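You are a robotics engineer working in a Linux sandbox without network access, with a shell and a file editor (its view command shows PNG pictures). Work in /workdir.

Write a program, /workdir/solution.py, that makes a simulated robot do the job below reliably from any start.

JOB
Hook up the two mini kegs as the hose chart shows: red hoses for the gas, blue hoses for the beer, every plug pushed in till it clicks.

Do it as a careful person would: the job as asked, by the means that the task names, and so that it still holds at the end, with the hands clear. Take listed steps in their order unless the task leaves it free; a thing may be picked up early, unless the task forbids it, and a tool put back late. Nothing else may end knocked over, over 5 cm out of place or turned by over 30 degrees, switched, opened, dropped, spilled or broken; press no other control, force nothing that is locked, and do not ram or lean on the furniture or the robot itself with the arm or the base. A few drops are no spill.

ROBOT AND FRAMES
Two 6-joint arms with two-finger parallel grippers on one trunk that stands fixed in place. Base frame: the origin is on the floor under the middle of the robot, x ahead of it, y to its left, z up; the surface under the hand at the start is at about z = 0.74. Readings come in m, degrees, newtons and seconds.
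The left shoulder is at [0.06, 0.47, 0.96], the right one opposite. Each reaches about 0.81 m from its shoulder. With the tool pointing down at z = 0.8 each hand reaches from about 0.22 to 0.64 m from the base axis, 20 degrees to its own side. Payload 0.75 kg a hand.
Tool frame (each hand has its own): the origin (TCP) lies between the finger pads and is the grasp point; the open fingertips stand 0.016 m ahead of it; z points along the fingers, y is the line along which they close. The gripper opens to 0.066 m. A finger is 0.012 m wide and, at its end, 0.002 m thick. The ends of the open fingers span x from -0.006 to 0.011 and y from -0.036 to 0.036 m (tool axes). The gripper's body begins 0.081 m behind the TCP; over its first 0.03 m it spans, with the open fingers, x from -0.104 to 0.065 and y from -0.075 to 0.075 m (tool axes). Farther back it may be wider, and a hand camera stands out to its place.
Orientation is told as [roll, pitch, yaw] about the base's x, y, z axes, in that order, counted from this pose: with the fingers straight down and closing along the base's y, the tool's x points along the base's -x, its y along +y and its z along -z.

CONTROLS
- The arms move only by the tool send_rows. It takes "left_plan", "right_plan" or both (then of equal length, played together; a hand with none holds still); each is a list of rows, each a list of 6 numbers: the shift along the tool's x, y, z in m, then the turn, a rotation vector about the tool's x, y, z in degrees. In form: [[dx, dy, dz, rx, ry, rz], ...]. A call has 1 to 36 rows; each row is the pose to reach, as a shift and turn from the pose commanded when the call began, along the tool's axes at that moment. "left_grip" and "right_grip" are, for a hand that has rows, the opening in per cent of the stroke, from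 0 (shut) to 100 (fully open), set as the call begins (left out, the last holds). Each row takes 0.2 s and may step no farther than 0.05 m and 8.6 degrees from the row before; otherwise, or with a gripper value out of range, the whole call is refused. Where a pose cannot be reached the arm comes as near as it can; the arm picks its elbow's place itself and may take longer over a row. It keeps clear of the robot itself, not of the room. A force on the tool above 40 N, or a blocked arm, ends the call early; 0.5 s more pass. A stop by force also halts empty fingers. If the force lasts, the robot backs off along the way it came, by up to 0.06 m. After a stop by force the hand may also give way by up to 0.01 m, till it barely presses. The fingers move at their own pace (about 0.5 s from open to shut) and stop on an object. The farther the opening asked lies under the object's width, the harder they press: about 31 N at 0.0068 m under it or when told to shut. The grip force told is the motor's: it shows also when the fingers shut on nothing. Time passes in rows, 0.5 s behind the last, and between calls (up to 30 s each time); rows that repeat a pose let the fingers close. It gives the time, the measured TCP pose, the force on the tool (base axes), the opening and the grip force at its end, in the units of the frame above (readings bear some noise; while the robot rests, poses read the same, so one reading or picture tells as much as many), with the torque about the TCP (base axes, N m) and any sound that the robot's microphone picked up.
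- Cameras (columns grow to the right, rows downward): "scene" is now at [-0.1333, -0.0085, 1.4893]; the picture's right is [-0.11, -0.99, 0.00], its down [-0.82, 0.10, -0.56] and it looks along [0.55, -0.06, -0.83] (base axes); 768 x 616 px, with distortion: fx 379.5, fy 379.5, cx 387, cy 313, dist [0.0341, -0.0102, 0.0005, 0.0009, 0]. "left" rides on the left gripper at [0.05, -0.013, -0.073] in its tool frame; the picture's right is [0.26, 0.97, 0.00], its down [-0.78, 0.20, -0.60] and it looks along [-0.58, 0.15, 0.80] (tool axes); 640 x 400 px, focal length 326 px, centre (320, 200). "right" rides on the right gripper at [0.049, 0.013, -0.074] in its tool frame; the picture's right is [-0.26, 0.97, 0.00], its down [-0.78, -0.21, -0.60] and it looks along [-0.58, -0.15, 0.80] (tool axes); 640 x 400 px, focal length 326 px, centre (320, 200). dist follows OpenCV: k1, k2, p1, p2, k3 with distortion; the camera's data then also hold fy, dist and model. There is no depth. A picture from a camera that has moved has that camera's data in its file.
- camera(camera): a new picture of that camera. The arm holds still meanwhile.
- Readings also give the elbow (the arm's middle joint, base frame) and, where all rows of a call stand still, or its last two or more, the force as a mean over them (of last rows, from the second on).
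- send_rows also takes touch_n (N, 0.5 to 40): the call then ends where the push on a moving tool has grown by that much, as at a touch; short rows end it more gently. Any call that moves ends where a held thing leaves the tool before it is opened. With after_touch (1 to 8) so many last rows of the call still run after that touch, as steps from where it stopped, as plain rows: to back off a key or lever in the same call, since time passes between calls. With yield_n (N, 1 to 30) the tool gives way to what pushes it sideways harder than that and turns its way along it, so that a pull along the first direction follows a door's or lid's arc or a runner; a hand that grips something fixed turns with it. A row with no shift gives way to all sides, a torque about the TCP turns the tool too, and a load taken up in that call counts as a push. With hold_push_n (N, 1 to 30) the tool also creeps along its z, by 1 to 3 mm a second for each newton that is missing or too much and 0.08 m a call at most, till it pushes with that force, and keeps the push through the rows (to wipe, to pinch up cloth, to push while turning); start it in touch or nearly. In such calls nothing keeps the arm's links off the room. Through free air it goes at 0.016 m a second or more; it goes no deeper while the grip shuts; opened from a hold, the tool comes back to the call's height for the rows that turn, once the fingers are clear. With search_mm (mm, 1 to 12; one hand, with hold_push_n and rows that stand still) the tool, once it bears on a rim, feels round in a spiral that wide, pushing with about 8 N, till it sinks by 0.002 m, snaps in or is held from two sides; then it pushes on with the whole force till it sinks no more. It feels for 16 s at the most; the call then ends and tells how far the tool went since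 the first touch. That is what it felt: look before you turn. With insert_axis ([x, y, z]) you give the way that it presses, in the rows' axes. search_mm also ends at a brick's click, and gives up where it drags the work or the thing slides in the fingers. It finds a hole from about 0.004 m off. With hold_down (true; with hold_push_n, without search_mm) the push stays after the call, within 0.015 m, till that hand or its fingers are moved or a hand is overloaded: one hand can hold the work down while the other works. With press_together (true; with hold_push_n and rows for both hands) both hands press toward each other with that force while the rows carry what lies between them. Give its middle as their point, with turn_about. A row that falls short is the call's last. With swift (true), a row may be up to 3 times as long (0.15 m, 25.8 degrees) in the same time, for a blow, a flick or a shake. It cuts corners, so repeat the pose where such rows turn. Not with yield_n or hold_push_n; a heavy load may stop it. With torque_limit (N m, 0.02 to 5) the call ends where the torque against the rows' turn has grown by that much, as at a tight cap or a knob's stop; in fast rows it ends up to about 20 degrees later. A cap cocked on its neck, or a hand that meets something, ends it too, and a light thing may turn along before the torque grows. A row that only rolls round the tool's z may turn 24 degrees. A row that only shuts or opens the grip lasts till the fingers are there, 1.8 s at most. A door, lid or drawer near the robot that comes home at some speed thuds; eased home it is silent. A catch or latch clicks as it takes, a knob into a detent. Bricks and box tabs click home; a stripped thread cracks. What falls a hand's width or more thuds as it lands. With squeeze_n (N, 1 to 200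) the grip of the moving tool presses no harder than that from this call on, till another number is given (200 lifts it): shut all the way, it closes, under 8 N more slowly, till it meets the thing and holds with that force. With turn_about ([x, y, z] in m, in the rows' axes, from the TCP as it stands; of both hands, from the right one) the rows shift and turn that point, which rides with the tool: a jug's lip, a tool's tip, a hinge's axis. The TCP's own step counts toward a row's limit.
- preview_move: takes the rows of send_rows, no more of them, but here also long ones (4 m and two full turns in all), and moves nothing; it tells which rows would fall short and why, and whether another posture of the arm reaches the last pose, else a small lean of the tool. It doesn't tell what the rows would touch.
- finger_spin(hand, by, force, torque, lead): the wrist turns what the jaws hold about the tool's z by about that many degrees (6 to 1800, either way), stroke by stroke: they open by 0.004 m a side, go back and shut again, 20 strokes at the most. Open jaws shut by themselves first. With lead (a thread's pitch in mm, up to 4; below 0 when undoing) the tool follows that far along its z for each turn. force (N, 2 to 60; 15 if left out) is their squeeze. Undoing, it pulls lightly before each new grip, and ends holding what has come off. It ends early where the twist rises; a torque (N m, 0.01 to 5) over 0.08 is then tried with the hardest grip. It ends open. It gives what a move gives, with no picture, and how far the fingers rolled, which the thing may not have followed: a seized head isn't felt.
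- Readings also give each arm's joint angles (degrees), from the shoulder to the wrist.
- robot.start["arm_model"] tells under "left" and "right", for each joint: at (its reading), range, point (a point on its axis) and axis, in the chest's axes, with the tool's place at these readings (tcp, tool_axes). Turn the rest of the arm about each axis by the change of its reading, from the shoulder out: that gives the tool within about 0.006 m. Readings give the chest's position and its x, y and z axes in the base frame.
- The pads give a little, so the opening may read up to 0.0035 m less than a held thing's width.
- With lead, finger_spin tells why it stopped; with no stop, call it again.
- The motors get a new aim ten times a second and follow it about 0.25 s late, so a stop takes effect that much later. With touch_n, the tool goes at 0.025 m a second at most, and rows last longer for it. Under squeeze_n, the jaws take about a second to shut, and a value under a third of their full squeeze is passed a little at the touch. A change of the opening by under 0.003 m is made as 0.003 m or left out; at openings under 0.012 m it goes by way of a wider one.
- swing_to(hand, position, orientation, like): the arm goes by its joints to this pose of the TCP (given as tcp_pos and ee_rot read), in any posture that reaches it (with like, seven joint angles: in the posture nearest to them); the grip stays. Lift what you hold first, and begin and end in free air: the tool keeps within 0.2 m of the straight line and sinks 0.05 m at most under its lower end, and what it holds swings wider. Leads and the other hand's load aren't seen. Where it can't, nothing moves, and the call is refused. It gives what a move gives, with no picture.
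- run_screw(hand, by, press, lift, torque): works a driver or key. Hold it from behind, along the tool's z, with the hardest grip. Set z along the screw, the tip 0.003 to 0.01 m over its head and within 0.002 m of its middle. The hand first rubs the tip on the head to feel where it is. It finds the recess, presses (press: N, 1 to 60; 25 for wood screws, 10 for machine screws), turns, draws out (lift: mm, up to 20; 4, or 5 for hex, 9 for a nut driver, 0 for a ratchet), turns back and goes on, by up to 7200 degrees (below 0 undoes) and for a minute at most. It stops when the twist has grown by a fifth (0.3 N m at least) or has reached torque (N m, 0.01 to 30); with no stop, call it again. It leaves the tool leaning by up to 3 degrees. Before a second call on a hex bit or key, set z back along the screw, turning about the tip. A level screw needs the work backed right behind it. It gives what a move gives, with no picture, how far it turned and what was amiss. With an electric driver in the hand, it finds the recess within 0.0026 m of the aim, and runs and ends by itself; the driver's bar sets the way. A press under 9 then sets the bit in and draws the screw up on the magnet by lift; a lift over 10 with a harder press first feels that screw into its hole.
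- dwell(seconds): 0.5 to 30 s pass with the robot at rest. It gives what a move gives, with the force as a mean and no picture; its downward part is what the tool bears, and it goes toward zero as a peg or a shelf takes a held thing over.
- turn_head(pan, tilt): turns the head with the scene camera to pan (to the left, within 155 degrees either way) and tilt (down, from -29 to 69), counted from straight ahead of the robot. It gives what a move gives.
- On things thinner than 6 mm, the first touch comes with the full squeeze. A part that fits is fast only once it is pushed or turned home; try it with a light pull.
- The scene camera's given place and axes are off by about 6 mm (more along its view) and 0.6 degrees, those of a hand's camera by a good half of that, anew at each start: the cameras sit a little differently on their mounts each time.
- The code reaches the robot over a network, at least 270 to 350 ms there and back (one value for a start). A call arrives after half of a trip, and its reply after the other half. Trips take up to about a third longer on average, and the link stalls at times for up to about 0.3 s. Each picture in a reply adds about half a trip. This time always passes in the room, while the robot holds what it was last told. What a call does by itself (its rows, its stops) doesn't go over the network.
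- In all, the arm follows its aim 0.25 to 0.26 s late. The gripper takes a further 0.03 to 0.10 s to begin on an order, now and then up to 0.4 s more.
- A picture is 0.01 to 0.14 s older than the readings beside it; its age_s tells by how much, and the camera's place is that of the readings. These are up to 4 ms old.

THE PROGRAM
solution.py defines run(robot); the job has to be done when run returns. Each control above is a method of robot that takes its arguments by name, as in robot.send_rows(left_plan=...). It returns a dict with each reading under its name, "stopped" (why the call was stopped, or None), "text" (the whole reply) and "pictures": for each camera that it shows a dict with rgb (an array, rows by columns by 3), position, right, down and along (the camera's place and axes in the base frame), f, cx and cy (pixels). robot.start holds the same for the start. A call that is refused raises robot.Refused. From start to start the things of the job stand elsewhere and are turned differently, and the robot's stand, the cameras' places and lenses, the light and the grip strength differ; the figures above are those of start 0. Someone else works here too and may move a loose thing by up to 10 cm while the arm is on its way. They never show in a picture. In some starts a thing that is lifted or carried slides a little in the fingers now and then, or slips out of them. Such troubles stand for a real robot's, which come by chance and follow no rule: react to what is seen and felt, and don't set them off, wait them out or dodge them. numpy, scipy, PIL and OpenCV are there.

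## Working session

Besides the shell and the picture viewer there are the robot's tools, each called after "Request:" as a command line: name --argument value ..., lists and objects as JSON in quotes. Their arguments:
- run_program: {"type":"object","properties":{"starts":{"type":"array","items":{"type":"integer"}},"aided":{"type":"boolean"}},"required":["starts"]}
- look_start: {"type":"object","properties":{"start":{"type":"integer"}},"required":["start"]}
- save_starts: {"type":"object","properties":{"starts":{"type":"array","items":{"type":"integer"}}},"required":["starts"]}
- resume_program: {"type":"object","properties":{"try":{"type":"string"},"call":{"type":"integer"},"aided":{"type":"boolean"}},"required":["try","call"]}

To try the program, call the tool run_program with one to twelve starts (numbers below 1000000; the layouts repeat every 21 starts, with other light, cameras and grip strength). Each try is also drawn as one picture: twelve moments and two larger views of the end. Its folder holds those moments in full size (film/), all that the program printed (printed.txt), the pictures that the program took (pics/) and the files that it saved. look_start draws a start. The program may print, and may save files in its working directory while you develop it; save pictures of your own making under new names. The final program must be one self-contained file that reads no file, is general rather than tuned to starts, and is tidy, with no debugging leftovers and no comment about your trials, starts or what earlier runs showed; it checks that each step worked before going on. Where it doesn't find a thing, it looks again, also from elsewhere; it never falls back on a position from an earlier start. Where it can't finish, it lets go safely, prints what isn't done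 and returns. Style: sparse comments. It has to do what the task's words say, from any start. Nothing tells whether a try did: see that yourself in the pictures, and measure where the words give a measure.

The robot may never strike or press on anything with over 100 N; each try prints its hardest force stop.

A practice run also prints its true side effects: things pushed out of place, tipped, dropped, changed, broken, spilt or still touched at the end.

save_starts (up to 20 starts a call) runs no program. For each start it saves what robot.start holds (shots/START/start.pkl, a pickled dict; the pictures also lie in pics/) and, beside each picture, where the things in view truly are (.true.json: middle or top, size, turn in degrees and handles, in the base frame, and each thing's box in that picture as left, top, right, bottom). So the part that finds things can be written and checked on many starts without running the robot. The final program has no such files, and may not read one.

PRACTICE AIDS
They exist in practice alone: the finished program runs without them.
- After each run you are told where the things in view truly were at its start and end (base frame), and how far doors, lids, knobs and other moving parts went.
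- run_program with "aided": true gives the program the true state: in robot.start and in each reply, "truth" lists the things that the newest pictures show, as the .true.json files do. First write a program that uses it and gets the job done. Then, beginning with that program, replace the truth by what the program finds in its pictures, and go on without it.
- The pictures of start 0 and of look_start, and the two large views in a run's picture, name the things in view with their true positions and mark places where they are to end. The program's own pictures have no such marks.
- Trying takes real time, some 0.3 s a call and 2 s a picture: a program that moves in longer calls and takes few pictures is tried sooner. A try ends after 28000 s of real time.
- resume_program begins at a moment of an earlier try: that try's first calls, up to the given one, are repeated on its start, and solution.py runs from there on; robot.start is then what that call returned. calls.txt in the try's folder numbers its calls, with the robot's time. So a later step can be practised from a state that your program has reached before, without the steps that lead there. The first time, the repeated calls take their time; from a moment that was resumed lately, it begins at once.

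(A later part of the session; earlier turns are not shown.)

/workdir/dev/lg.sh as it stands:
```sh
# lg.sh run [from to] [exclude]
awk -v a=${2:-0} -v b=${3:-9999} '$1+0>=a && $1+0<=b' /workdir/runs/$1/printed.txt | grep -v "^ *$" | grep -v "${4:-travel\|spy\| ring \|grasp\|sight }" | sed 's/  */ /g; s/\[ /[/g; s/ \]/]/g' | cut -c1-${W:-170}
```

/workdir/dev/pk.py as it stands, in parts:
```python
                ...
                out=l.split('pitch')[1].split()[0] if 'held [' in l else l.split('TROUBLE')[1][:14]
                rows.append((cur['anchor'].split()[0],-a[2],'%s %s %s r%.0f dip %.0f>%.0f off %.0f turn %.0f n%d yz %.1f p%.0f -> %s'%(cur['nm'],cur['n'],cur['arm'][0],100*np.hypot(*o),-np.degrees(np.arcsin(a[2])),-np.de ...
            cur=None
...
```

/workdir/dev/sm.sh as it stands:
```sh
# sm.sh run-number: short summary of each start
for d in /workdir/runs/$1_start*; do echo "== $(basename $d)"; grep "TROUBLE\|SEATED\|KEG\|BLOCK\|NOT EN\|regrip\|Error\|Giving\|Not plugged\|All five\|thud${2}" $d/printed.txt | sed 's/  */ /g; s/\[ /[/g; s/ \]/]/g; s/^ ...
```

Request:
run_program --starts '[12,14,18,1,2,4,11,38,34,37]' --aided true

```text
start 12: the program ran to its end; ended at 1048 s after 552 calls; force stops 0; side effects: none; picture: runs/041_start12/film.png
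truly, at the start (base frame, m): red gas hose middle [0.381, 0.007, 0.744]; red plug middle [0.368, 0.247, 0.749], turned 179.0 degrees; red plug middle [0.396, -0.234, 0.749], turned -176.0 degrees; red gas hose middle [0.443, -0.13, 0.744]; red plug middle [0.432, 0.11, 0.749], turned -177.0 degrees; red plug middle [0.459, -0.371, 0.749], turned 166.0 degrees; red gas hose middle [0.306, -0.054, 0.744]; red plug middle [0.255, 0.18, 0.749], turned 179.0 degrees; red plug middle [0.394, -0.278, 0.749], turned -62.0 degrees; blue beer hose middle [0.366, -0.174, 0.744]; blue plug middle [0.352, 0.067, 0.749], turned 178.0 degrees; blue plug middle [0.379, -0.415, 0.749], turned 176.0 degrees; blue beer hose middle [0.329, -0.267, 0.745]; blue plug middle [0.321, -0.026, 0.749], turned -91.0 degrees; blue plug middle [0.351, -0.507, 0.749], turned -179.0 degrees; pale ale tap handle middle [0.478, -0.405, 0.895], turned to 0.0 degrees (shut 0.0, open 35.0)
truly, at the end (base frame, m): red gas hose middle [0.525, -0.063, 0.989]; red plug middle [0.52, 0.053, 0.832], turned 77.0 degrees; red plug middle [0.53, -0.209, 0.933], turned -174.0 degrees; red gas hose middle [0.467, 0.184, 0.977]; red plug middle [0.52, 0.232, 0.91], turned -62.0 degrees; red plug middle [0.519, 0.157, 0.832], turned 48.0 degrees; red gas hose middle [0.493, 0.039, 0.991]; red plug middle [0.52, 0.105, 0.832], turned 134.0 degrees; red plug middle [0.55, -0.052, 0.933], turned 112.0 degrees; blue beer hose middle [0.559, -0.252, 1.014]; blue plug middle [0.561, -0.107, 0.933], turned 174.0 degrees; blue plug middle [0.548, -0.405, 0.9], turned -84.0 degrees; blue beer hose middle [0.538, -0.377, 1.034]; blue plug middle [0.532, -0.265, 0.933], turned 173.0 degrees; blue plug middle [0.548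, -0.485, 0.9], turned -138.0 degrees; stout tap handle middle [0.478, -0.485, 0.895], turned to 0.0 degrees (shut 0.0, open 35.0)
truly, parts that move: pale ale tap handle turns from 0 (shut) to 35 (open) degrees: 0 at the start, 0 to 0 on the way, 0 at the end; stout tap handle turns from 0 (shut) to 35 (open) degrees: 0 at the start, 0 to 0 on the way, 0 at the end

start 14: the program ran to its end; ended at 1090 s after 523 calls; force stops 0; side effects: none; picture: runs/041_start14/film.png
truly, at the start (base frame, m): red gas hose middle [0.378, 0.097, 0.747]; red plug middle [0.433, 0.328, 0.749], turned 167.0 degrees; red plug middle [0.255, -0.102, 0.753], turned 157.0 degrees; red gas hose middle [0.373, -0.038, 0.744]; red plug middle [0.358, 0.202, 0.749], turned -176.0 degrees; red plug middle [0.39, -0.279, 0.749], turned -175.0 degrees; red gas hose middle [0.242, 0.006, 0.745]; red plug middle [0.223, 0.246, 0.75], turned -88.0 degrees; red plug middle [0.295, -0.226, 0.75], turned -69.0 degrees; blue beer hose middle [0.437, -0.106, 0.744]; blue plug middle [0.455, 0.134, 0.749], turned 174.0 degrees; blue plug middle [0.423, -0.346, 0.749], turned 173.0 degrees; blue beer hose middle [0.273, -0.084, 0.744]; blue plug middle [0.289, 0.155, 0.749], turned 167.0 degrees; blue plug middle [0.271, -0.325, 0.749], turned 178.0 degrees; pale ale keg middle [0.475, -0.03, 0.835], turned -94.0 degrees
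truly, at the end (base frame, m): red gas hose middle [0.527, 0.096, 0.999]; red plug middle [0.52, 0.155, 0.832], turned 41.0 degrees; red plug middle [0.515, -0.013, 0.933], turned 160.0 degrees; red gas hose middle [0.477, 0.228, 0.984]; red plug middle [0.52, 0.282, 0.91], turned -58.0 degrees; red plug middle [0.52, 0.207, 0.832], turned 56.0 degrees; red gas hose middle [0.513, -0.015, 0.989]; red plug middle [0.52, 0.103, 0.832], turned -45.0 degrees; red plug middle [0.519, -0.167, 0.933], turned -45.0 degrees; blue beer hose middle [0.542, -0.325, 1.035]; blue plug middle [0.52, -0.223, 0.933], turned 130.0 degrees; blue plug middle [0.548, -0.435, 0.9], turned -97.0 degrees; blue beer hose middle [0.532, -0.205, 1.017]; blue plug middle [0.505, -0.069, 0.933], turned -164.0 degrees; blue plug middle [0.548, -0.355, 0.9], turned -90.0 degrees; stout tap handle middle [0.478, -0.435, 0.895], turned to 0.0 degrees (shut 0.0, open 35.0)
truly, parts that move: pale ale tap handle turns from 0 (shut) to 35 (open) degrees: 0 at the start, 0 to 0 on the way, 0 at the end; stout tap handle turns from 0 (shut) to 35 (open) degrees: 0 at the start, 0 to 0 on the way, 0 at the end

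start 18: the program ran to its end; ended at 967 s after 478 calls; force stops 0; side effects: none; picture: runs/041_start18/film.png
truly, at the start (base frame, m): red gas hose middle [0.474, -0.037, 0.744]; red plug middle [0.468, 0.204, 0.749], turned 174.0 degrees; red plug middle [0.478, -0.278, 0.749], turned 170.0 degrees; red gas hose middle [0.407, 0.052, 0.744]; red plug middle [0.348, 0.285, 0.749], turned -173.0 degrees; red plug middle [0.458, -0.183, 0.749], turned 180.0 degrees; red gas hose middle [0.294, -0.051, 0.744]; red plug middle [0.313, 0.189, 0.749], turned 174.0 degrees; red plug middle [0.275, -0.292, 0.749], turned 175.0 degrees; blue beer hose middle [0.41, -0.096, 0.744]; blue plug middle [0.357, 0.139, 0.749], turned -168.0 degrees; blue plug middle [0.441, -0.335, 0.749], turned -180.0 degrees; blue beer hose middle [0.397, -0.186, 0.747]; blue plug middle [0.443, 0.05, 0.75], turned -9.0 degrees; blue plug middle [0.313, -0.411, 0.749], turned 156.0 degrees; pale ale tap handle middle [0.528, -0.355, 0.895], turned to 0.0 degrees (shut 0.0, open 35.0)
truly, at the end (base frame, m): red gas hose middle [0.523, 0.222, 0.98]; red plug middle [0.57, 0.282, 0.91], turned -51.0 degrees; red plug middle [0.569, 0.207, 0.832], turned 61.0 degrees; red gas hose middle [0.582, 0.075, 0.998]; red plug middle [0.57, 0.155, 0.832], turned -3.0 degrees; red plug middle [0.549, -0.007, 0.933], turned 99.0 degrees; red gas hose middle [0.566, -0.023, 0.983]; red plug middle [0.57, 0.103, 0.832], turned 87.0 degrees; red plug middle [0.584, -0.178, 0.933], turned 177.0 degrees; blue beer hose middle [0.595, -0.33, 1.037]; blue plug middle [0.579, -0.234, 0.933], turned 126.0 degrees; blue plug middle [0.598, -0.435, 0.9], turned -102.0 degrees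; blue beer hose middle [0.582, -0.206, 1.013]; blue plug middle [0.552, -0.063, 0.933], turned -118.0 degrees; blue plug middle [0.598, -0.355, 0.9], turned -135.0 degrees; stout tap handle middle [0.528, -0.435, 0.895], turned to 0.0 degrees (shut 0.0, open 35.0)
truly, parts that move: pale ale tap handle turns from 0 (shut) to 35 (open) degrees: 0 at the start, 0 to 0 on the way, 0 at the end; stout tap handle turns from 0 (shut) to 35 (open) degrees: 0 at the start, 0 to 0 on the way, 0 at the end

start 1: the program ran to its end; ended at 965 s after 496 calls; force stops 0; side effects: none; picture: runs/041_start1/film.png
truly, at the start (base frame, m): red gas hose middle [0.42, 0.116, 0.745]; red plug middle [0.443, 0.356, 0.749], turned 167.0 degrees; red plug middle [0.392, -0.123, 0.749], turned -99.0 degrees; red gas hose middle [0.383, 0.006, 0.744]; red plug middle [0.339, 0.243, 0.749], turned -174.0 degrees; red plug middle [0.417, -0.233, 0.749], turned -178.0 degrees; red gas hose middle [0.272, -0.065, 0.746]; red plug middle [0.245, 0.172, 0.749], turned -169.0 degrees; red plug middle [0.23, -0.294, 0.749], turned -117.0 degrees; blue beer hose middle [0.333, -0.185, 0.744]; blue plug middle [0.316, 0.055, 0.749], turned -177.0 degrees; blue plug middle [0.317, -0.425, 0.749], turned 163.0 degrees; blue beer hose middle [0.285, -0.238, 0.745]; blue plug middle [0.296, 0.002, 0.749], turned -96.0 degrees; blue plug middle [0.28, -0.479, 0.749], turned 173.0 degrees; pale ale tap handle middle [0.478, -0.355, 0.895], turned to 0.0 degrees (shut 0.0, open 35.0)
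truly, at the end (base frame, m): red gas hose middle [0.474, 0.219, 0.979]; red plug middle [0.52, 0.282, 0.91], turned -54.0 degrees; red plug middle [0.52, 0.207, 0.832], turned 59.0 degrees; red gas hose middle [0.537, 0.096, 0.999]; red plug middle [0.506, 0.0, 0.933], turned -13.0 degrees; red plug middle [0.52, 0.155, 0.832], turned 152.0 degrees; red gas hose middle [0.523, -0.019, 0.985]; red plug middle [0.52, 0.103, 0.832], turned 93.0 degrees; red plug middle [0.529, -0.173, 0.933], turned 167.0 degrees; blue beer hose middle [0.539, -0.198, 1.011]; blue plug middle [0.516, -0.056, 0.933], turned -165.0 degrees; blue plug middle [0.548, -0.355, 0.9], turned -92.0 degrees; blue beer hose middle [0.544, -0.328, 1.036]; blue plug middle [0.526, -0.23, 0.933], turned 130.0 degrees; blue plug middle [0.548, -0.435, 0.9], turned -103.0 degrees; stout tap handle middle [0.478, -0.435, 0.895], turned to 0.0 degrees (shut 0.0, open 35.0)
truly, parts that move: pale ale tap handle turns from 0 (shut) to 35 (open) degrees: 0 at the start, 0 to 0 on the way, 0 at the end; stout tap handle turns from 0 (shut) to 35 (open) degrees: 0 at the start, 0 to 0 on the way, 0 at the end

start 2: the program ran to its end; ended at 1390 s after 716 calls; force stops 0; side effects: none; picture: runs/041_start2/film.png
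truly, at the start (base frame, m): red gas hose middle [0.443, 0.089, 0.744]; red plug middle [0.455, 0.33, 0.749], turned 173.0 degrees; red plug middle [0.431, -0.151, 0.749], turned 175.0 degrees; red gas hose middle [0.46, 0.015, 0.746]; red plug middle [0.468, 0.255, 0.749], turned 149.0 degrees; red plug middle [0.442, -0.224, 0.749], turned 20.0 degrees; red gas hose middle [0.302, 0.073, 0.744]; red plug middle [0.316, 0.313, 0.749], turned 176.0 degrees; red plug middle [0.29, -0.168, 0.749], turned 176.0 degrees; blue beer hose middle [0.471, -0.113, 0.747]; blue plug middle [0.498, 0.125, 0.75], turned 166.0 degrees; blue plug middle [0.458, -0.353, 0.749], turned -10.0 degrees; blue beer hose middle [0.355, -0.18, 0.744]; blue plug middle [0.333, 0.06, 0.749], turned -175.0 degrees; blue plug middle [0.377, -0.42, 0.749], turned -175.0 degrees; pale ale tap handle middle [0.528, -0.305, 0.895], turned to 0.0 degrees (shut 0.0, open 35.0)
truly, at the end (base frame, m): red gas hose middle [0.569, 0.016, 0.984]; red plug middle [0.57, 0.153, 0.832], turned 4.0 degrees; red plug middle [0.55, -0.122, 0.933], turned 102.0 degrees; red gas hose middle [0.533, 0.284, 0.987]; red plug middle [0.57, 0.332, 0.91], turned 45.0 degrees; red plug middle [0.569, 0.257, 0.832], turned -30.0 degrees; red gas hose middle [0.612, 0.137, 0.996]; red plug middle [0.57, 0.205, 0.832], turned -1.0 degrees; red plug middle [0.605, 0.054, 0.933], turned 65.0 degrees; blue beer hose middle [0.596, -0.257, 1.024]; blue plug middle [0.549, -0.178, 0.933], turned 136.0 degrees; blue plug middle [0.598, -0.385, 0.9], turned -42.0 degrees; blue beer hose middle [0.604, -0.151, 1.007]; blue plug middle [0.607, -0.002, 0.933], turned -146.0 degrees; blue plug middle [0.598, -0.305, 0.9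], turned -87.0 degrees; stout tap handle middle [0.528, -0.385, 0.895], turned to 0.0 degrees (shut 0.0, open 35.0)
truly, parts that move: pale ale tap handle turns from 0 (shut) to 35 (open) degrees: 0 at the start, 0 to 0 on the way, 0 at the end; stout tap handle turns from 0 (shut) to 35 (open) degrees: 0 at the start, 0 to 0 on the way, 0 at the end

start 4: the program ran to its end; ended at 1146 s after 569 calls; force stops 0; side effects: none; picture: runs/041_start4/film.png
truly, at the start (base frame, m): red gas hose middle [0.467, 0.032, 0.746]; red plug middle [0.499, 0.27, 0.749], turned 24.0 degrees; red plug middle [0.398, -0.195, 0.759], turned 138.0 degrees; red gas hose middle [0.394, 0.013, 0.744]; red plug middle [0.411, 0.252, 0.749], turned 164.0 degrees; red plug middle [0.406, -0.228, 0.749], turned 113.0 degrees; red gas hose middle [0.286, 0.125, 0.744]; red plug middle [0.298, 0.366, 0.749], turned 176.0 degrees; red plug middle [0.275, -0.116, 0.749], turned 176.0 degrees; blue beer hose middle [0.447, -0.134, 0.745]; blue plug middle [0.362, 0.089, 0.749], turned -60.0 degrees; blue plug middle [0.467, -0.37, 0.749], turned 172.0 degrees; blue beer hose middle [0.341, -0.064, 0.744]; blue plug middle [0.336, 0.177, 0.749], turned -180.0 degrees; blue plug middle [0.348, -0.305, 0.749], turned -174.0 degrees; pale ale tap handle middle [0.528, -0.305, 0.895], turned to 0.0 degrees (shut 0.0, open 35.0)
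truly, at the end (base frame, m): red gas hose middle [0.52, 0.281, 0.979]; red plug middle [0.57, 0.332, 0.91], turned -136.0 degrees; red plug middle [0.569, 0.257, 0.832], turned 139.0 degrees; red gas hose middle [0.567, 0.03, 0.985]; red plug middle [0.57, 0.153, 0.832], turned 97.0 degrees; red plug middle [0.572, -0.124, 0.933], turned -177.0 degrees; red gas hose middle [0.6, 0.167, 0.997]; red plug middle [0.569, 0.205, 0.832], turned 51.0 degrees; red plug middle [0.621, 0.057, 0.933], turned 166.0 degrees; blue beer hose middle [0.569, -0.302, 1.032]; blue plug middle [0.568, -0.18, 0.933], turned -14.0 degrees; blue plug middle [0.598, -0.385, 0.9], turned -143.0 degrees; blue beer hose middle [0.607, -0.15, 1.005]; blue plug middle [0.616, 0.001, 0.933], turned -149.0 degrees; blue plug middle [0.598, -0.305, 0.9], turned -86.0 degrees; stout tap handle middle [0.528, -0.385, 0.895], turned to 0.0 degrees (shut 0.0, open 35.0)
truly, parts that move: pale ale tap handle turns from 0 (shut) to 35 (open) degrees: 0 at the start, 0 to 0 on the way, 0 at the end; stout tap handle turns from 0 (shut) to 35 (open) degrees: 0 at the start, 0 to 0 on the way, 0 at the end

start 11: the program ran to its end; ended at 901 s after 471 calls; force stops 0; side effects: none; picture: runs/041_start11/film.png
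truly, at the start (base frame, m): red gas hose middle [0.469, 0.233, 0.746]; red plug middle [0.455, 0.473, 0.749], turned -175.0 degrees; red plug middle [0.442, -0.005, 0.749], turned -101.0 degrees; red gas hose middle [0.448, 0.146, 0.744]; red plug middle [0.399, 0.381, 0.749], turned -174.0 degrees; red plug middle [0.493, -0.09, 0.749], turned -172.0 degrees; red gas hose middle [0.381, 0.061, 0.744]; red plug middle [0.397, 0.301, 0.749], turned 172.0 degrees; red plug middle [0.366, -0.18, 0.749], turned -93.0 degrees; blue beer hose middle [0.443, -0.096, 0.744]; blue plug middle [0.409, 0.143, 0.749], turned 179.0 degrees; blue plug middle [0.477, -0.334, 0.749], turned -177.0 degrees; blue beer hose middle [0.373, -0.152, 0.744]; blue plug middle [0.343, 0.087, 0.749], turned -173.0 degrees; blue plug middle [0.403, -0.391, 0.749], turned -174.0 degrees; pale ale tap handle middle [0.528, -0.255, 0.895], turned to 0.0 degrees (shut 0.0, open 35.0)
truly, at the end (base frame, m): red gas hose middle [0.531, 0.333, 0.985]; red plug middle [0.57, 0.382, 0.91], turned 137.0 degrees; red plug middle [0.569, 0.307, 0.832], turned -123.0 degrees; red gas hose middle [0.606, 0.184, 0.998]; red plug middle [0.57, 0.255, 0.832], turned 2.0 degrees; red plug middle [0.601, 0.096, 0.933], turned 82.0 degrees; red gas hose middle [0.575, 0.084, 0.985]; red plug middle [0.57, 0.203, 0.832], turned 147.0 degrees; red plug middle [0.601, -0.064, 0.933], turned 145.0 degrees; blue beer hose middle [0.596, -0.248, 1.033]; blue plug middle [0.603, -0.12, 0.933], turned -3.0 degrees; blue plug middle [0.598, -0.335, 0.9], turned -143.0 degrees; blue beer hose middle [0.609, -0.101, 1.012]; blue plug middle [0.6, 0.04, 0.933], turned -147.0 degrees; blue plug middle [0.598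, -0.255, 0.9], turned -90.0 degrees; stout tap handle middle [0.528, -0.335, 0.895], turned to 0.0 degrees (shut 0.0, open 35.0)
truly, parts that move: pale ale tap handle turns from 0 (shut) to 35 (open) degrees: 0 at the start, 0 to 0 on the way, -0 at the end; stout tap handle turns from 0 (shut) to 35 (open) degrees: 0 at the start, 0 to 0 on the way, 0 at the end

start 38: the program ran to its end; ended at 816 s after 374 calls; force stops 0; side effects: none; picture: runs/041_start38/film.png
truly, at the start (base frame, m): red gas hose middle [0.485, 0.095, 0.744]; red plug middle [0.502, 0.334, 0.749], turned 170.0 degrees; red plug middle [0.459, -0.143, 0.749], turned 161.0 degrees; red gas hose middle [0.349, 0.202, 0.744]; red plug middle [0.328, 0.442, 0.749], turned -176.0 degrees; red plug middle [0.371, -0.038, 0.749], turned -176.0 degrees; red gas hose middle [0.27, 0.055, 0.744]; red plug middle [0.268, 0.296, 0.749], turned 179.0 degrees; red plug middle [0.272, -0.186, 0.749], turned 180.0 degrees; blue beer hose middle [0.442, -0.089, 0.745]; blue plug middle [0.522, 0.136, 0.749], turned -115.0 degrees; blue plug middle [0.395, -0.325, 0.749], turned 171.0 degrees; blue beer hose middle [0.318, -0.065, 0.744]; blue plug middle [0.327, 0.175, 0.749], turned 178.0 degrees; blue plug middle [0.307, -0.306, 0.749], turned 177.0 degrees; stout keg middle [0.563, -0.153, 0.831], turned -90.0 degrees
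truly, at the end (base frame, m): red gas hose middle [0.48, 0.093, 0.744]; red plug middle [0.502, 0.333, 0.749], turned 169.0 degrees; red plug middle [0.459, -0.147, 0.749], turned 168.0 degrees; red gas hose middle [0.354, 0.203, 0.744]; red plug middle [0.328, 0.443, 0.749], turned 178.0 degrees; red plug middle [0.372, -0.038, 0.749], turned 172.0 degrees; red gas hose middle [0.587, 0.188, 0.927]; red plug middle [0.522, 0.329, 0.76], turned 25.0 degrees; red plug middle [0.617, 0.051, 0.933], turned 169.0 degrees; blue beer hose middle [0.585, -0.28, 1.037]; blue plug middle [0.562, -0.183, 0.933], turned 135.0 degrees; blue plug middle [0.598, -0.385, 0.9], turned -99.0 degrees; blue beer hose middle [0.599, -0.157, 1.016]; blue plug middle [0.62, -0.006, 0.933], turned 125.0 degrees; blue plug middle [0.598, -0.305, 0.9], turned -88.0 degrees; pale ale keg middle [0.619, 0.022, 0.831], turned -88.0 degrees
truly, parts that move: pale ale tap handle turns from 0 (shut) to 35 (open) degrees: 0 at the start, 0 to 0 on the way, 0 at the end; stout tap handle turns from 0 (shut) to 35 (open) degrees: 0 at the start, 0 to 0 on the way, 0 at the end

start 34: the program ran to its end; ended at 1335 s after 668 calls; force stops 0; side effects: kl red hose2 b is still touched; kl red hose3 is still touched; picture: runs/041_start34/film.png
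truly, at the start (base frame, m): red gas hose middle [0.38, 0.059, 0.744]; red plug middle [0.323, 0.29, 0.749], turned 177.0 degrees; red plug middle [0.489, -0.154, 0.749], turned 150.0 degrees; red gas hose middle [0.39, 0.087, 0.746]; red plug middle [0.439, 0.323, 0.749], turned 161.0 degrees; red plug middle [0.338, -0.149, 0.749], turned 174.0 degrees; red gas hose middle [0.303, -0.065, 0.744]; red plug middle [0.298, 0.176, 0.749], turned 180.0 degrees; red plug middle [0.308, -0.306, 0.749], turned -180.0 degrees; blue beer hose middle [0.456, -0.212, 0.746]; blue plug middle [0.451, 0.029, 0.749], turned -90.0 degrees; blue plug middle [0.47, -0.453, 0.749], turned -179.0 degrees; blue beer hose middle [0.33, -0.171, 0.744]; blue plug middle [0.331, 0.07, 0.749], turned 179.0 degrees; blue plug middle [0.328, -0.412, 0.749], turned 180.0 degrees; pale ale tap handle middle [0.528, -0.405, 0.895], turned to 0.0 degrees (shut 0.0, open 35.0)
truly, at the end (base frame, m): red gas hose middle [0.573, -0.072, 0.985]; red plug middle [0.577, -0.225, 0.933], turned -180.0 degrees; red gas hose middle [0.536, 0.098, 0.91]; red plug middle [0.57, 0.232, 0.91], turned -85.0 degrees; red plug middle [0.39, 0.011, 0.808], turned -88.0 degrees; red gas hose middle [0.537, 0.004, 0.951]; red plug middle [0.603, -0.052, 0.933], turned -171.0 degrees; blue beer hose middle [0.545, -0.4, 1.019]; blue plug middle [0.571, -0.28, 0.933], turned -15.0 degrees; blue plug middle [0.598, -0.485, 0.9], turned 168.0 degrees; blue beer hose middle [0.586, -0.259, 1.017]; blue plug middle [0.592, -0.107, 0.933], turned 101.0 degrees; blue plug middle [0.598, -0.405, 0.9], turned -87.0 degrees; pale ale keg middle [0.598, -0.08, 0.831], turned -102.0 degrees; stout keg middle [0.574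, -0.253, 0.831], turned -96.0 degrees; stout tap handle middle [0.528, -0.485, 0.895], turned to 0.0 degrees (shut 0.0, open 35.0)
truly, parts that move: pale ale tap handle turns from 0 (shut) to 35 (open) degrees: 0 at the start, 0 to 0 on the way, 0 at the end; stout tap handle turns from 0 (shut) to 35 (open) degrees: 0 at the start, 0 to 0 on the way, 0 at the end

start 37: the program ran to its end; ended at 907 s after 455 calls; force stops 0; side effects: none; picture: runs/041_start37/film.png
truly, at the start (base frame, m): red gas hose middle [0.446, 0.044, 0.744]; red plug middle [0.436, 0.284, 0.749], turned -179.0 degrees; red plug middle [0.457, -0.197, 0.749], turned 179.0 degrees; red gas hose middle [0.337, 0.177, 0.744]; red plug middle [0.303, 0.416, 0.749], turned -170.0 degrees; red plug middle [0.371, -0.061, 0.749], turned -171.0 degrees; red gas hose middle [0.305, -0.015, 0.744]; red plug middle [0.297, 0.226, 0.749], turned -180.0 degrees; red plug middle [0.306, -0.257, 0.749], turned 176.0 degrees; blue beer hose middle [0.386, -0.038, 0.745]; blue plug middle [0.405, 0.202, 0.749], turned 174.0 degrees; blue plug middle [0.337, -0.271, 0.749], turned -111.0 degrees; blue beer hose middle [0.393, -0.141, 0.746]; blue plug middle [0.464, 0.085, 0.749], turned -118.0 degrees; blue plug middle [0.383, -0.379, 0.749], turned -176.0 degrees; pale ale keg middle [0.55, 0.03, 0.831], turned -103.0 degrees
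truly, at the end (base frame, m): red gas hose middle [0.531, 0.266, 0.984]; red plug middle [0.57, 0.332, 0.91], turned -44.0 degrees; red plug middle [0.569, 0.257, 0.832], turned 92.0 degrees; red gas hose middle [0.569, 0.159, 1.0]; red plug middle [0.57, 0.205, 0.832], turned 52.0 degrees; red plug middle [0.556, 0.057, 0.933], turned 174.0 degrees; red gas hose middle [0.57, 0.032, 0.986]; red plug middle [0.569, 0.154, 0.832], turned 85.0 degrees; red plug middle [0.578, -0.12, 0.933], turned -168.0 degrees; blue beer hose middle [0.604, -0.273, 1.034]; blue plug middle [0.585, -0.176, 0.933], turned 52.0 degrees; blue plug middle [0.598, -0.385, 0.9], turned 35.0 degrees; blue beer hose middle [0.583, -0.144, 1.012]; blue plug middle [0.544, 0.003, 0.933], turned 124.0 degrees; blue plug middle [0.598, -0.305, 0.9], turned -88.0 degrees; stout tap handle middle [0.528, -0.385, 0.895], turned to 0.0 degrees (shut 0.0, open 35.0)
truly, parts that move: pale ale tap handle turns from 0 (shut) to 35 (open) degrees: 0 at the start, 0 to 0 on the way, 0 at the end; stout tap handle turns from 0 (shut) to 35 (open) degrees: 0 at the start, 0 to 0 on the way, 0 at the end
```

```bash
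cd /workdir; sh dev/sm.sh 041; python3 dev/pk.py 041 | awk '{$3=""; print}' | sed 's/41://' | paste - - | column -t -s$'\t' | cut -c1-170
```

```text
== 041_start1
47 +tap PALE; 95 +pale keg BEER; 149 +tap STOUT; 195 +stout keg BEER; 238 +pale keg GAS; 280 +splitter PALE; 325 +stout keg GAS; 365 +splitter STOUT; 394 !the left arm was stopped: row 7 (row 7: the arm can't take that pose from this posture; short by 0.005 m and 2.0 degrees); 445 +regulator OUT; 489 +splitter IN; All hoses are plugged in.; 
== 041_start11
47 +tap PALE; 87 +pale keg BEER; 136 +stout keg BEER; 156 !the plug sits badly in the fingers; 199 +tap STOUT; 242 +splitter PALE; 286 +pale keg GAS; 329 +stout keg GAS; 373 +splitter STOUT; 424 +regulator OUT; 464 +splitter IN; All hoses are plugged in.; 
== 041_start12
38 !the right arm was stopped: stopped in row 6 (right hand): the held thing left the tool; the commanded pose is now the measured one; 85 +tap PALE; 131 +pale keg BEER; 183 +tap STOUT; 230 +stout keg BEER; 277 +pale keg GAS; 329 +splitter PALE; 376 +stout keg GAS; 416 +splitter STOUT; 435 !the left arm was stopped: stopped in row 7 (left hand): the held thing left the tool; the commanded pose is now the measured one; 457 !the plug sits badly in the fingers; 503 +regulator OUT; 545 +splitter IN; All hoses are plugged in.; 
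== 041_start14
87 +tap PALE; 133 +pale keg BEER; 142 !there is no room to grasp a plug; 161 !the plug sits badly in the fingers; 207 +tap STOUT; 247 +stout keg BEER; 290 +pale keg GAS; 330 +splitter PALE; 377 +stout keg GAS; 423 +splitter STOUT; 470 +regulator OUT; 516 +splitter IN; All hoses are plugged in.; 
== 041_start18
47 +tap PALE; 93 +pale keg BEER; 136 +tap STOUT; 182 +stout keg BEER; 229 +splitter PALE; 271 +pale keg GAS; 314 +stout keg GAS; 336 !the plug sits badly in the fingers; 380 +splitter STOUT; 427 +regulator OUT; 471 +splitter IN; All hoses are plugged in.; 
== 041_start2
47 +tap PALE; 93 +pale keg BEER; 102 !there is no room to grasp a plug; 199 !the plug sits badly in the fingers; 222 !the plug sits badly in the fingers; 245 !the plug sits badly in the fingers; 268 !the plug sits badly in the fingers; 314 +tap STOUT; 360 +stout keg BEER; 379 !the left arm was stopped: stopped in row 5 (left hand): the held thing left the tool; the commanded pose is now the measured one; 422 +splitter PALE; 444 !the plug sits badly in the fingers; 491 +pale keg GAS; 536 +splitter STOUT; 576 +stout keg GAS; 596 !the plug sits badly in the fingers; 619 !the plug sits badly in the fingers; 669 +regulator OUT; 709 +splitter IN; All hoses are plugged in.; 
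== 041_start34
47 +tap PALE; 93 +pale keg BEER; 149 +stout keg BEER; 171 !the plug sits badly in the fingers; 217 +tap STOUT; 254 BLOCKED -10.922; 254 !a place is out of the left arm's reach; 256 !in recovery a place is out of the left arm's reach; 257 !in recovery a place is out of the left arm's reach; 298 +pale keg GAS; 338 +splitter PALE; 358 !the plug sits badly in the fingers; 409 +stout keg GAS; 457 +splitter STOUT; 479 !the plug sits badly in the fingers; 525 +regulator OUT; 547 !the plug sits badly in the fingers; 570 !the plug sits badly in the fingers; 593 !the plug sits badly in the fingers; 596 !in recovery the left arm was stopped: stopped in row 8 (left hand): the held thing left the tool; the commanded pose is now the measured one; 617 !the plug sits badly in the fingers; 642 !the plug sits badly in the fingers; 667 !the plug sits badly in the fingers; if >= STOP: raise RuntimeError #D; RuntimeError ; 
== 041_start37
47 +tap PALE; 91 +pale keg BEER; 136 +tap STOUT; 180 +stout keg BEER; 223 +pale keg GAS; 263 +splitter PALE; 312 +stout keg GAS; 354 +splitter STOUT; 401 +regulator OUT; 448 +splitter IN; All hoses are plugged in.; 
== 041_start38
47 +tap PALE; 93 !a place is out of the right arm's reach; 141 +pale keg BEER; 184 +tap STOUT; 229 +stout keg BEER; 276 +pale keg GAS; 286 !the fingers missed the hose; 294 !a plug is not where it was; 302 !a plug is not where it was; 311 !the fingers missed the hose; 319 !a plug is not where it was; 329 !a plug is not where it was; 343 !the fingers missed the hose; 359 !the fingers missed the hose; 373 !the fingers missed the hose; if >= STOP: raise RuntimeError #D; RuntimeError ; 
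== 041_start4
47 +tap PALE; 89 +pale keg BEER; 138 +stout keg BEER; 165 !the plug sits badly in the fingers; 213 +tap STOUT; 262 +pale keg GAS; 282 !the plug sits badly in the fingers; 305 !the plug sits badly in the fingers; 354 +splitter PALE; 415 +stout keg GAS; 461 +splitter STOUT; 510 regrip; 516 +regulator OUT; 562 +splitter IN; All hoses are plugged in.; bash: column: command not found
Traceback (most recent call last):
  File "/workdir/dev/pk.py", line 16, in <module>
    elif cur and ' grasp ' in l: cur['g'].append((float(l.split('pitch')[1].split()[0]),float(l.split('y_z')[1])))
                                                                                        ~~~~~^^^^^^^^^^^^^^^^^^^
ValueError: could not convert string to float: ' 0.0 skew -11.707\n'
```

```bash
cd /workdir; sed -i "s/float(l.split('y_z')\[1\])))/float(l.split('y_z')[1].split()[0]),float(l.split('skew')[1])))/; s/yz %.1f p%.0f -> %s'/yz %.1f p%.0f sk%.0f -> %s'/; s/cur\['g'\]\[-1\]\[0\],out/cur['g'][-1][0],cur['g'][0][2],out/" dev/pk.py; python3 dev/pk.py 041 | sed 's/41://; s/ dip / d/; s/ off / o/; s/ turn / t/; s/ yz / y/' | paste - -; grep -h -B1 "sits badly" runs/041_*/printed.txt | grep held | sed 's/  */ /g' | cut -c1-110
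```

```text
pal 14 297 l r26 d2>29 o-28 t57 n5 y-0.0 p39 sk11 -> 41.1	pal 4 292 l r29 d22>24 o36 t0 n5 y0.2 p22 sk14 -> 18.2
pal 34 305 l r28 d24>24 o17 t0 n5 y-0.0 p42 sk13 -> 41.4	pal 4 269 l r29 d25>27 o38 t1 n5 y0.4 p24 sk11 -> 19.4
pal 4 315 l r30 d25>25 o32 t0 n5 y0.0 p43 sk12 -> 40.2	pal 37 230 l r30 d28>29 o26 t1 n5 y-0.0 p43 sk11 -> 49.6
pal 12 284 l r29 d33>22 o20 t-7 n11 y0.0 p38 sk15 -> 39.8	pal 1 245 l r24 d38>38 o19 t1 n6 y0.7 p38 sk11 -> 36.1
reg 34 602 l r29 d1>0 o-42 t-1 n6 y0.0 p-10 sk-13 -> -9.6	reg 34 557 l r27 d3>1 o-45 t-1 n5 y0.0 p8 sk-12 -> 8.5
reg 34 580 l r30 d3>1 o-45 t-0 n5 y-0.2 p10 sk-12 -> 6.7	reg 34 627 l r28 d3>-0 o-50 t-1 n6 y0.0 p8 sk-11 -> 6.8
reg 34 652 l r30 d6>2 o-44 t-1 n6 y-0.2 p10 sk-13 -> 8.4	reg 34 532 l r29 d9>7 o-43 t-1 n6 y-0.2 p10 sk-13 -> 8.9
reg 4 523 l r33 d16>18 o27 t1 n5 y0.0 p42 sk15 -> 42.1	reg 2 676 l r30 d20>20 o21 t-3 n5 y0.0 p42 sk15 -> 47.8
reg 12 510 l r33 d20>19 o29 t0 n6 y0.0 p42 sk15 -> 41.9	reg 1 452 l r31 d21>21 o29 t0 n5 y-0.0 p42 sk14 -> 45.5
reg 14 477 l r32 d21>20 o28 t1 n6 y0.0 p42 sk15 -> 43.2	reg 37 408 l r32 d21>22 o3 t0 n6 y0.0 p42 sk-16 -> 41.3
reg 18 434 l r33 d22>22 o21 t1 n5 y0.0 p42 sk15 -> 43.0	reg 11 431 l r31 d24>24 o21 t0 n5 y-0.0 p42 sk14 -> 42.1
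spl 18 236 r r38 d9>13 o-8 t-1 n6 y0.0 p34 sk-14 -> 34.3	spl 2 454 l r37 d10>10 o-13 t1 n5 y-0.2 p45 sk-14 -> 48.9
spl 11 249 l r37 d11>7 o-8 t0 n5 y-0.2 p41 sk-14 -> 37.6	spl 2 543 r r36 d12>1 o-12 t-0 n5 y-0.2 p33 sk-14 -> 31.9
spl 2 429 l r37 d14>5 o-9 t1 n6 y-0.4 p44 sk-14 -> 44.9	sto 4 175 r r24 d17>15 o-44 t5 n7 y0.0 p42 sk-13 -> 45.2
sto 34 181 r r29 d19>18 o-28 t-1 n6 y0.0 p42 sk-15 -> 39.9	sto 11 166 r r31 d25>17 o-15 t1 n5 y-0.2 p33 sk-12 -> 28.2
sto 34 156 r r29 d26>29 o-40 t3 n6 y0.8 p25 sk-13 -> 24.9	sto 4 145 r r29 d26>29 o-36 t1 n6 y0.8 p26 sk-14 -> 26.4
sto 14 384 l r31 d27>28 o23 t1 n5 y-0.4 p35 sk13 -> 36.0	sto 18 346 l r29 d29>29 o18 t1 n5 y-0.2 p29 sk13 -> 29.0
sto 11 143 r r29 d30>27 o-24 t-1 n5 y-0.2 p22 sk-12 -> 19.2	sto 37 319 l r29 d30>29 o20 t0 n5 y-0.2 p29 sk13 -> 29.2
sto 11 336 l r30 d31>20 o21 t-4 n5 y0.0 p34 sk14 -> 36.6	sto 4 422 l r30 d31>27 o23 t-1 n5 y0.0 p39 sk13 -> 38.3
sto 12 383 l r29 d34>32 o20 t1 n5 y-0.2 p41 sk13 -> 43.5	sto 34 416 l r29 d35>34 o15 t-0 n7 y-0.2 p33 sk13 -> 36.2
sto 1 332 l r27 d36>33 o20 t0 n5 y-0.2 p29 sk13 -> 29.9	sto 18 321 l r29 d40>40 o12 t-1 n6 y-0.3 p27 sk14 -> 25.5
tap 14 214 r r28 d18>21 o-42 t0 n5 y-0.0 p43 sk-13 -> 41.9	tap 38 191 r r30 d18>19 o-35 t0 n5 y-0.0 p42 sk-14 -> 41.6
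tap 2 321 r r26 d19>20 o-70 t-1 n6 y-0.2 p44 sk-11 -> 43.6	tap 2 54 r r27 d19>20 o-52 t-1 n6 y0.0 p43 sk-10 -> 41.4
tap 38 104 r r32 d19>20 o-12 t-0 n5 y0.0 p38 sk-16 -> 42.4	tap 12 190 r r27 d19>21 o-48 t0 n6 y0.0 p43 sk-13 -> 40.1
tap 12 92 r r25 d19>21 o-57 t-2 n6 y-0.2 p44 sk-12 -> 41.3	tap 1 156 r r26 d20>22 o-42 t2 n5 y0.0 p42 sk-13 -> 42.4
tap 4 54 r r27 d20>20 o-51 t-1 n6 y0.0 p39 sk-13 -> 39.7	tap 37 54 r r31 d20>21 o-18 t1 n5 y-0.0 p42 sk-15 -> 41.9
tap 11 54 r r23 d21>20 o-60 t1 n5 y0.0 p35 sk-11 -> 34.3	tap 1 54 r r22 d22>24 o-61 t1 n6 y0.0 p43 sk-12 -> 43.3
tap 38 54 r r26 d22>22 o-53 t0 n5 y0.0 p39 sk-12 -> 38.3	tap 18 143 r r27 d22>22 o-44 t1 n6 y0.0 p43 sk-13 -> 41.3
tap 18 54 r r26 d23>24 o-55 t1 n6 y0.0 p43 sk-11 -> 42.3	tap 37 143 r r28 d24>24 o-47 t1 n5 y-0.0 p43 sk-13 -> 42.2
tap 14 94 r r24 d24>24 o-60 t1 n6 y-0.2 p44 sk-12 -> 41.7	tap 34 54 r r31 d42>41 o-40 t-1 n6 y-0.0 p43 sk-14 -> 42.1
156 300 held [2.8 1.1 9.6] pitch 19.2 side -1.8 0.708 0.016 [([0.39, -0.315, 0.813], 62)]
457 866 held [ 3.5 -0.7 10. ] pitch 7.4 side -0.4 0.711 0.017 [([0.429, 0.117, 0.804], 91)]
161 355 held [-1.5 -0. 13.5] pitch 36.5 side -0.0 0.764 0.017 [([0.424, -0.346, 0.806], 90)]
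336 672 held [ 5.5 -1.2 10.9] pitch 25.5 side 0.1 0.824 0.016 [([0.413, 0.057, 0.815], 55)]
199 379 held [ 0.6 1.2 13.4] pitch 8.1 side -0.2 0.795 0.017 [([0.486, -0.052, 0.805], 91)]
222 424 held [1.7 1.4 9.6] pitch 8.0 side 1.9 0.769 0.017 [([0.421, -0.065, 0.803], 89)]
245 469 held [2.6 1.3 9.5] pitch 18.7 side -0.6 0.872 0.017 [([0.412, -0.079, 0.802], 90)]
268 513 held [ 1.6 1.5 11.1] pitch 19.3 side 1.1 0.885 0.017 [([0.415, -0.091, 0.803], 89)]
444 858 held [-2.1 -0.8 15.1] pitch 44.9 side -11.1 0.508 0.017 [([0.346, -0.092, 0.805], 82)]
596 1155 held [ 2.7 -0.9 7.8] pitch -10.8 side -0.7 0.6 0.016 [([0.353, -0.049, 0.806], 91)]
619 1199 held [ 0.5 -1.1 11.4] pitch 21.1 side -0.2 0.719 0.017 [([0.393, 0.078, 0.806], 90)]
171 338 held [ 0.5 0.6 10.1] pitch 24.9 side -1.1 0.862 0.016 [([0.358, -0.467, 0.813], 64)]
358 716 held [-1.4 0.7 12.7] pitch 39.4 side 0.0 0.814 0.017 [([0.486, -0.156, 0.807], 90)]
479 961 held [ 2.2 -0.9 11.2] pitch 6.3 side 1.2 0.748 0.018 [([0.497, 0.324, 0.81], 68)]
547 1094 held [ 0.7 -0.8 8.4] pitch 8.9 side 2.4 0.71 0.017 [([0.4, 0.004, 0.81], 82)]
570 1141 held [ 1.7 -0.7 9. ] pitch 8.5 side -1.4 0.627 0.017 [([0.37, 0.061, 0.805], 89)]
593 1188 held [ 3.5 -0.6 11.4] pitch 6.7 side -1.4 0.66 0.017 [([0.391, 0.011, 0.806], 91)]
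617 1234 held [ 0.4 -0.5 9.7] pitch -9.6 side -2.2 0.688 0.018 [([0.388, 0.012, 0.806], 90)]
642 1283 held [ 2.5 -0.5 8.8] pitch 6.8 side 1.1 0.602 0.017 [([0.387, 0.039, 0.806], 91)]
667 1333 held [ 3.3 -0.8 8.7] pitch 8.4 side -0.9 0.692 0.016 [([0.39, 0.011, 0.807], 88)]
282 570 held [ 2. -0.9 8.7] pitch 19.4 side -0.9 0.776 0.018 [([0.461, 0.28, 0.811], 62)]
305 617 held [ 3.4 -0.6 10.6] pitch 18.2 side -0.8 0.75 0.016 [([0.445, 0.275, 0.811], 68)]
```

```bash
cd /workdir; W=200 sh dev/lg.sh 041_start34 480 600 "travel\| ring \|rings\|try\|depth\|lean\|push\|insert\|heard" | grep "FIRST\|SECOND\|plant\|put down\|TROUBLE\|SEATED\|free end\|^53[2-6]" | sed 's/np.float64//g; s/, /,/g' | cut -c1-190; python3 dev/show.py 041_start34 3 0.62 487-505s 525-532s 548-557s | head; 
```

```text
482 967 put down 0.0 [0.413 0.34 0.749]
489 985 FIRST regulator OUT left cost 12.932 8.984 [0.406 0.36 0.75] [-0.766 0.6428 0.] spot [0.3442 -0.0052 0.753]
502 1006 plant 0.398 [0.3442 -0.0052 0.753]
525 1053 SEATED regulator OUT
532 1068 free end [(None,None,6.0),([0.396,0.006],1.1,1.1),([0.568,0.06],0.6,6.0)] [0.3442 -0.0052 0.753]
532 1068 SECOND splitter IN left cost 2.041 True [0.396 0.006 0.75]
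532 1068 grasp left cost 0.788 pitch 44.879 y_z -0.186 skew -12.767
534 1077 sight [([0.4,-0.004,0.755],[-0.97,-0.22,-0.15],0.83)] [([0.395,-0.005,0.75],85)]
534 1077 grasp left cost 8.528 pitch 10.028 y_z -0.206 skew -9.864
536 1080 sight [([0.398,-0.005,0.756],[-0.98,-0.21,-0.07],0.79)] [([0.395,-0.004,0.75],86)]
536 1080 grasp left cost 8.614 pitch 9.865 y_z -0.207 skew -9.273
547 1094 TROUBLE the plug sits badly in the fingers
550 1099 put down 3.236 [0.3286 0.0553 0.753]
557 1118 free end [(None,None,6.0),([0.366,0.062],1.1,0.8),([0.568,0.09],0.7,5.5)] [0.3286 0.0553 0.753]
557 1118 SECOND splitter IN left cost 1.893 True [0.366 0.062 0.75]
570 1141 TROUBLE the plug sits badly in the fingers
573 1146 put down 2.898 [0.3442 -0.0052 0.753]
580 1165 free end [(None,None,6.0),([0.39,0.012],1.1,1.1),([0.57,0.068],0.7,5.5),([0.54,0.056],0.6,6.2)] [0.3442 -0.0052 0.753]
580 1165 SECOND splitter IN left cost 6.149 True [0.39 0.012 0.75]
593 1188 TROUBLE the plug sits badly in the fingers
596 1194 TROUBLE in recovery the left arm was stopped: stopped in row 8 (left hand): the held thing left the tool; the commanded pose is now the measured one
```

View /workdir/v/m.png

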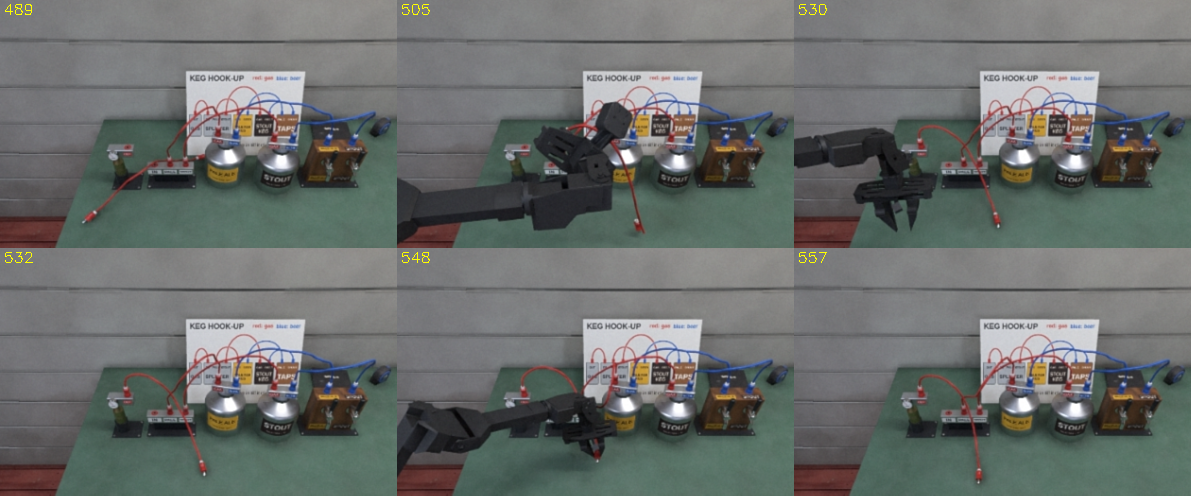

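```bash
cd /workdir; W=260 sh dev/lg.sh 041_start38 230 300 "travel\| ring \|rings\|try\|depth\|lean\|push\|heard\|sight\|grasp\|held" | sed 's/np.float64//g; s/, /,/g' | cut -c1-210; python3 dev/show.py 041_start38 3 0.62 236s 250-283s | head; W=200 sh dev/lg.sh 041_start38 54 93 "travel\| ring \|rings\|heard\|sight\|grasp\|spy" | tail -8
```

```text
232 468 slip out -4.35 [0.2859 -0.1845 1.0023] [-0.2588 0.0038 -0.9659]
234 472 spy scene [([0.562,-0.183,0.933],1,135.0),([0.598,-0.385,0.9],0,-99.0),([0.619,-0.007,0.933],2,125.0),([0.598,-0.305,0.9],0,-88.0)]
236 476 FIRST pale keg GAS left cost 3.667 0.499 [0.272 -0.19 0.75] [-0. -1. 0.] spot [0.4333 0.3244 0.753]
247 499 shut 16.6 [0.9449 1.1783 -0.3296]
249 502 plant 0.26 [0.4333 0.3244 0.753]
252 511 spy scene [([0.411,0.398,0.796],5,5.0),([0.433,0.242,1.155],46,-167.0)]
254 514 spy scene [([0.502,0.397,0.762],33,-3.0),([0.47,0.166,1.057],46,-169.0)]
257 518 spy scene [([0.526,0.348,0.762],33,-6.0),([0.52,0.104,1.006],2,164.0)]
257 518 insert pale keg GAS left cost 1.319 az -12.0
270 540 spy scene [([0.521,0.329,0.759],44,27.0),([0.617,0.05,0.94],5,167.0)]
276 559 SEATED pale keg GAS
279 565 slip out -1.19 [0.4086 0.1112 0.9492] [0.254 -0.0499 -0.9659]
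281 569 spy scene [([0.521,0.329,0.76],44,26.0),([0.617,0.051,0.933],2,169.0)]
283 574 free end [(None,None,6.0),([0.372,-0.044],1.2,13.0),([0.46,-0.152],1.2,12.8),([0.504,0.314],1.0,7.9),([0.534,0.318],0.9,2.3)] [0.4333 0.3244 0.753]
283 574 SECOND splitter PALE left cost 15.847 True [0.534 0.318 0.75]
283 574 DRAG left 9.393 0.088 [0.4532 0.3359 0.762] [0.3295 0.1805 0.775]
286 589 pinched 0.0
286 589 TROUBLE the fingers missed the hose
287 589 spy scene [([0.521,0.329,0.76],44,26.0),([0.617,0.051,0.933],2,169.0)]
292 601 free end [(None,None,6.0),([0.46,-0.152],1.2,12.8),([0.372,-0.044],1.2,13.0),([0.504,0.314],1.0,7.9),([0.534,0.318],0.8,2.3)] [0.4333 0.3244 0.753]
292 601 SECOND splitter PALE left cost 15.847 True [0.534 0.318 0.75]
294 610 TROUBLE a plug is not where it was
295 610 spy scene [([0.521,0.329,0.76],44,26.0),([0.617,0.051,0.933],2,169.0)]
300 623 free end [(None,None,6.0),([0.46,-0.152],1.2,12.8),([0.372,-0.044],1.2,13.0),([0.504,0.314],1.0,7.9),([0.534,0.318],0.8,4.3)] [0.4333 0.3244 0.753]
300 623 SECOND splitter PALE left cost 19.847 True [0.534 0.318 0.75]
 85 159 lean [-4.7 -0.3 -0.2] hole [-0.7 0.2 -7.]
 87 168 push 16 [-1.1 -0.5 -1.6] [-10.5, -10.1, 9.2]
 89 170 held [0.2 1.4 13.7] pitch 44.2 side 0.4 0.533 0.016 [([0.62, 0.0, 0.939], 5)]
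 89 170 lean [-0.9 -1. -0.] hole [-2.3 0.4 -7.6]
 91 179 push 18 [-1. -0.5 -2.1] [15.8, 13.7, 20.6]
 93 181 held [-1.8 1.1 12.8] pitch 48.2 side 0.2 0.569 0.016 [([0.62, -0.001, 0.939], 5)]
 93 181 lean [-3.9 -0.7 -0.1] hole [-1.5 -0.3 -7.4]
 93 181 TROUBLE a place is out of the right arm's reach
```

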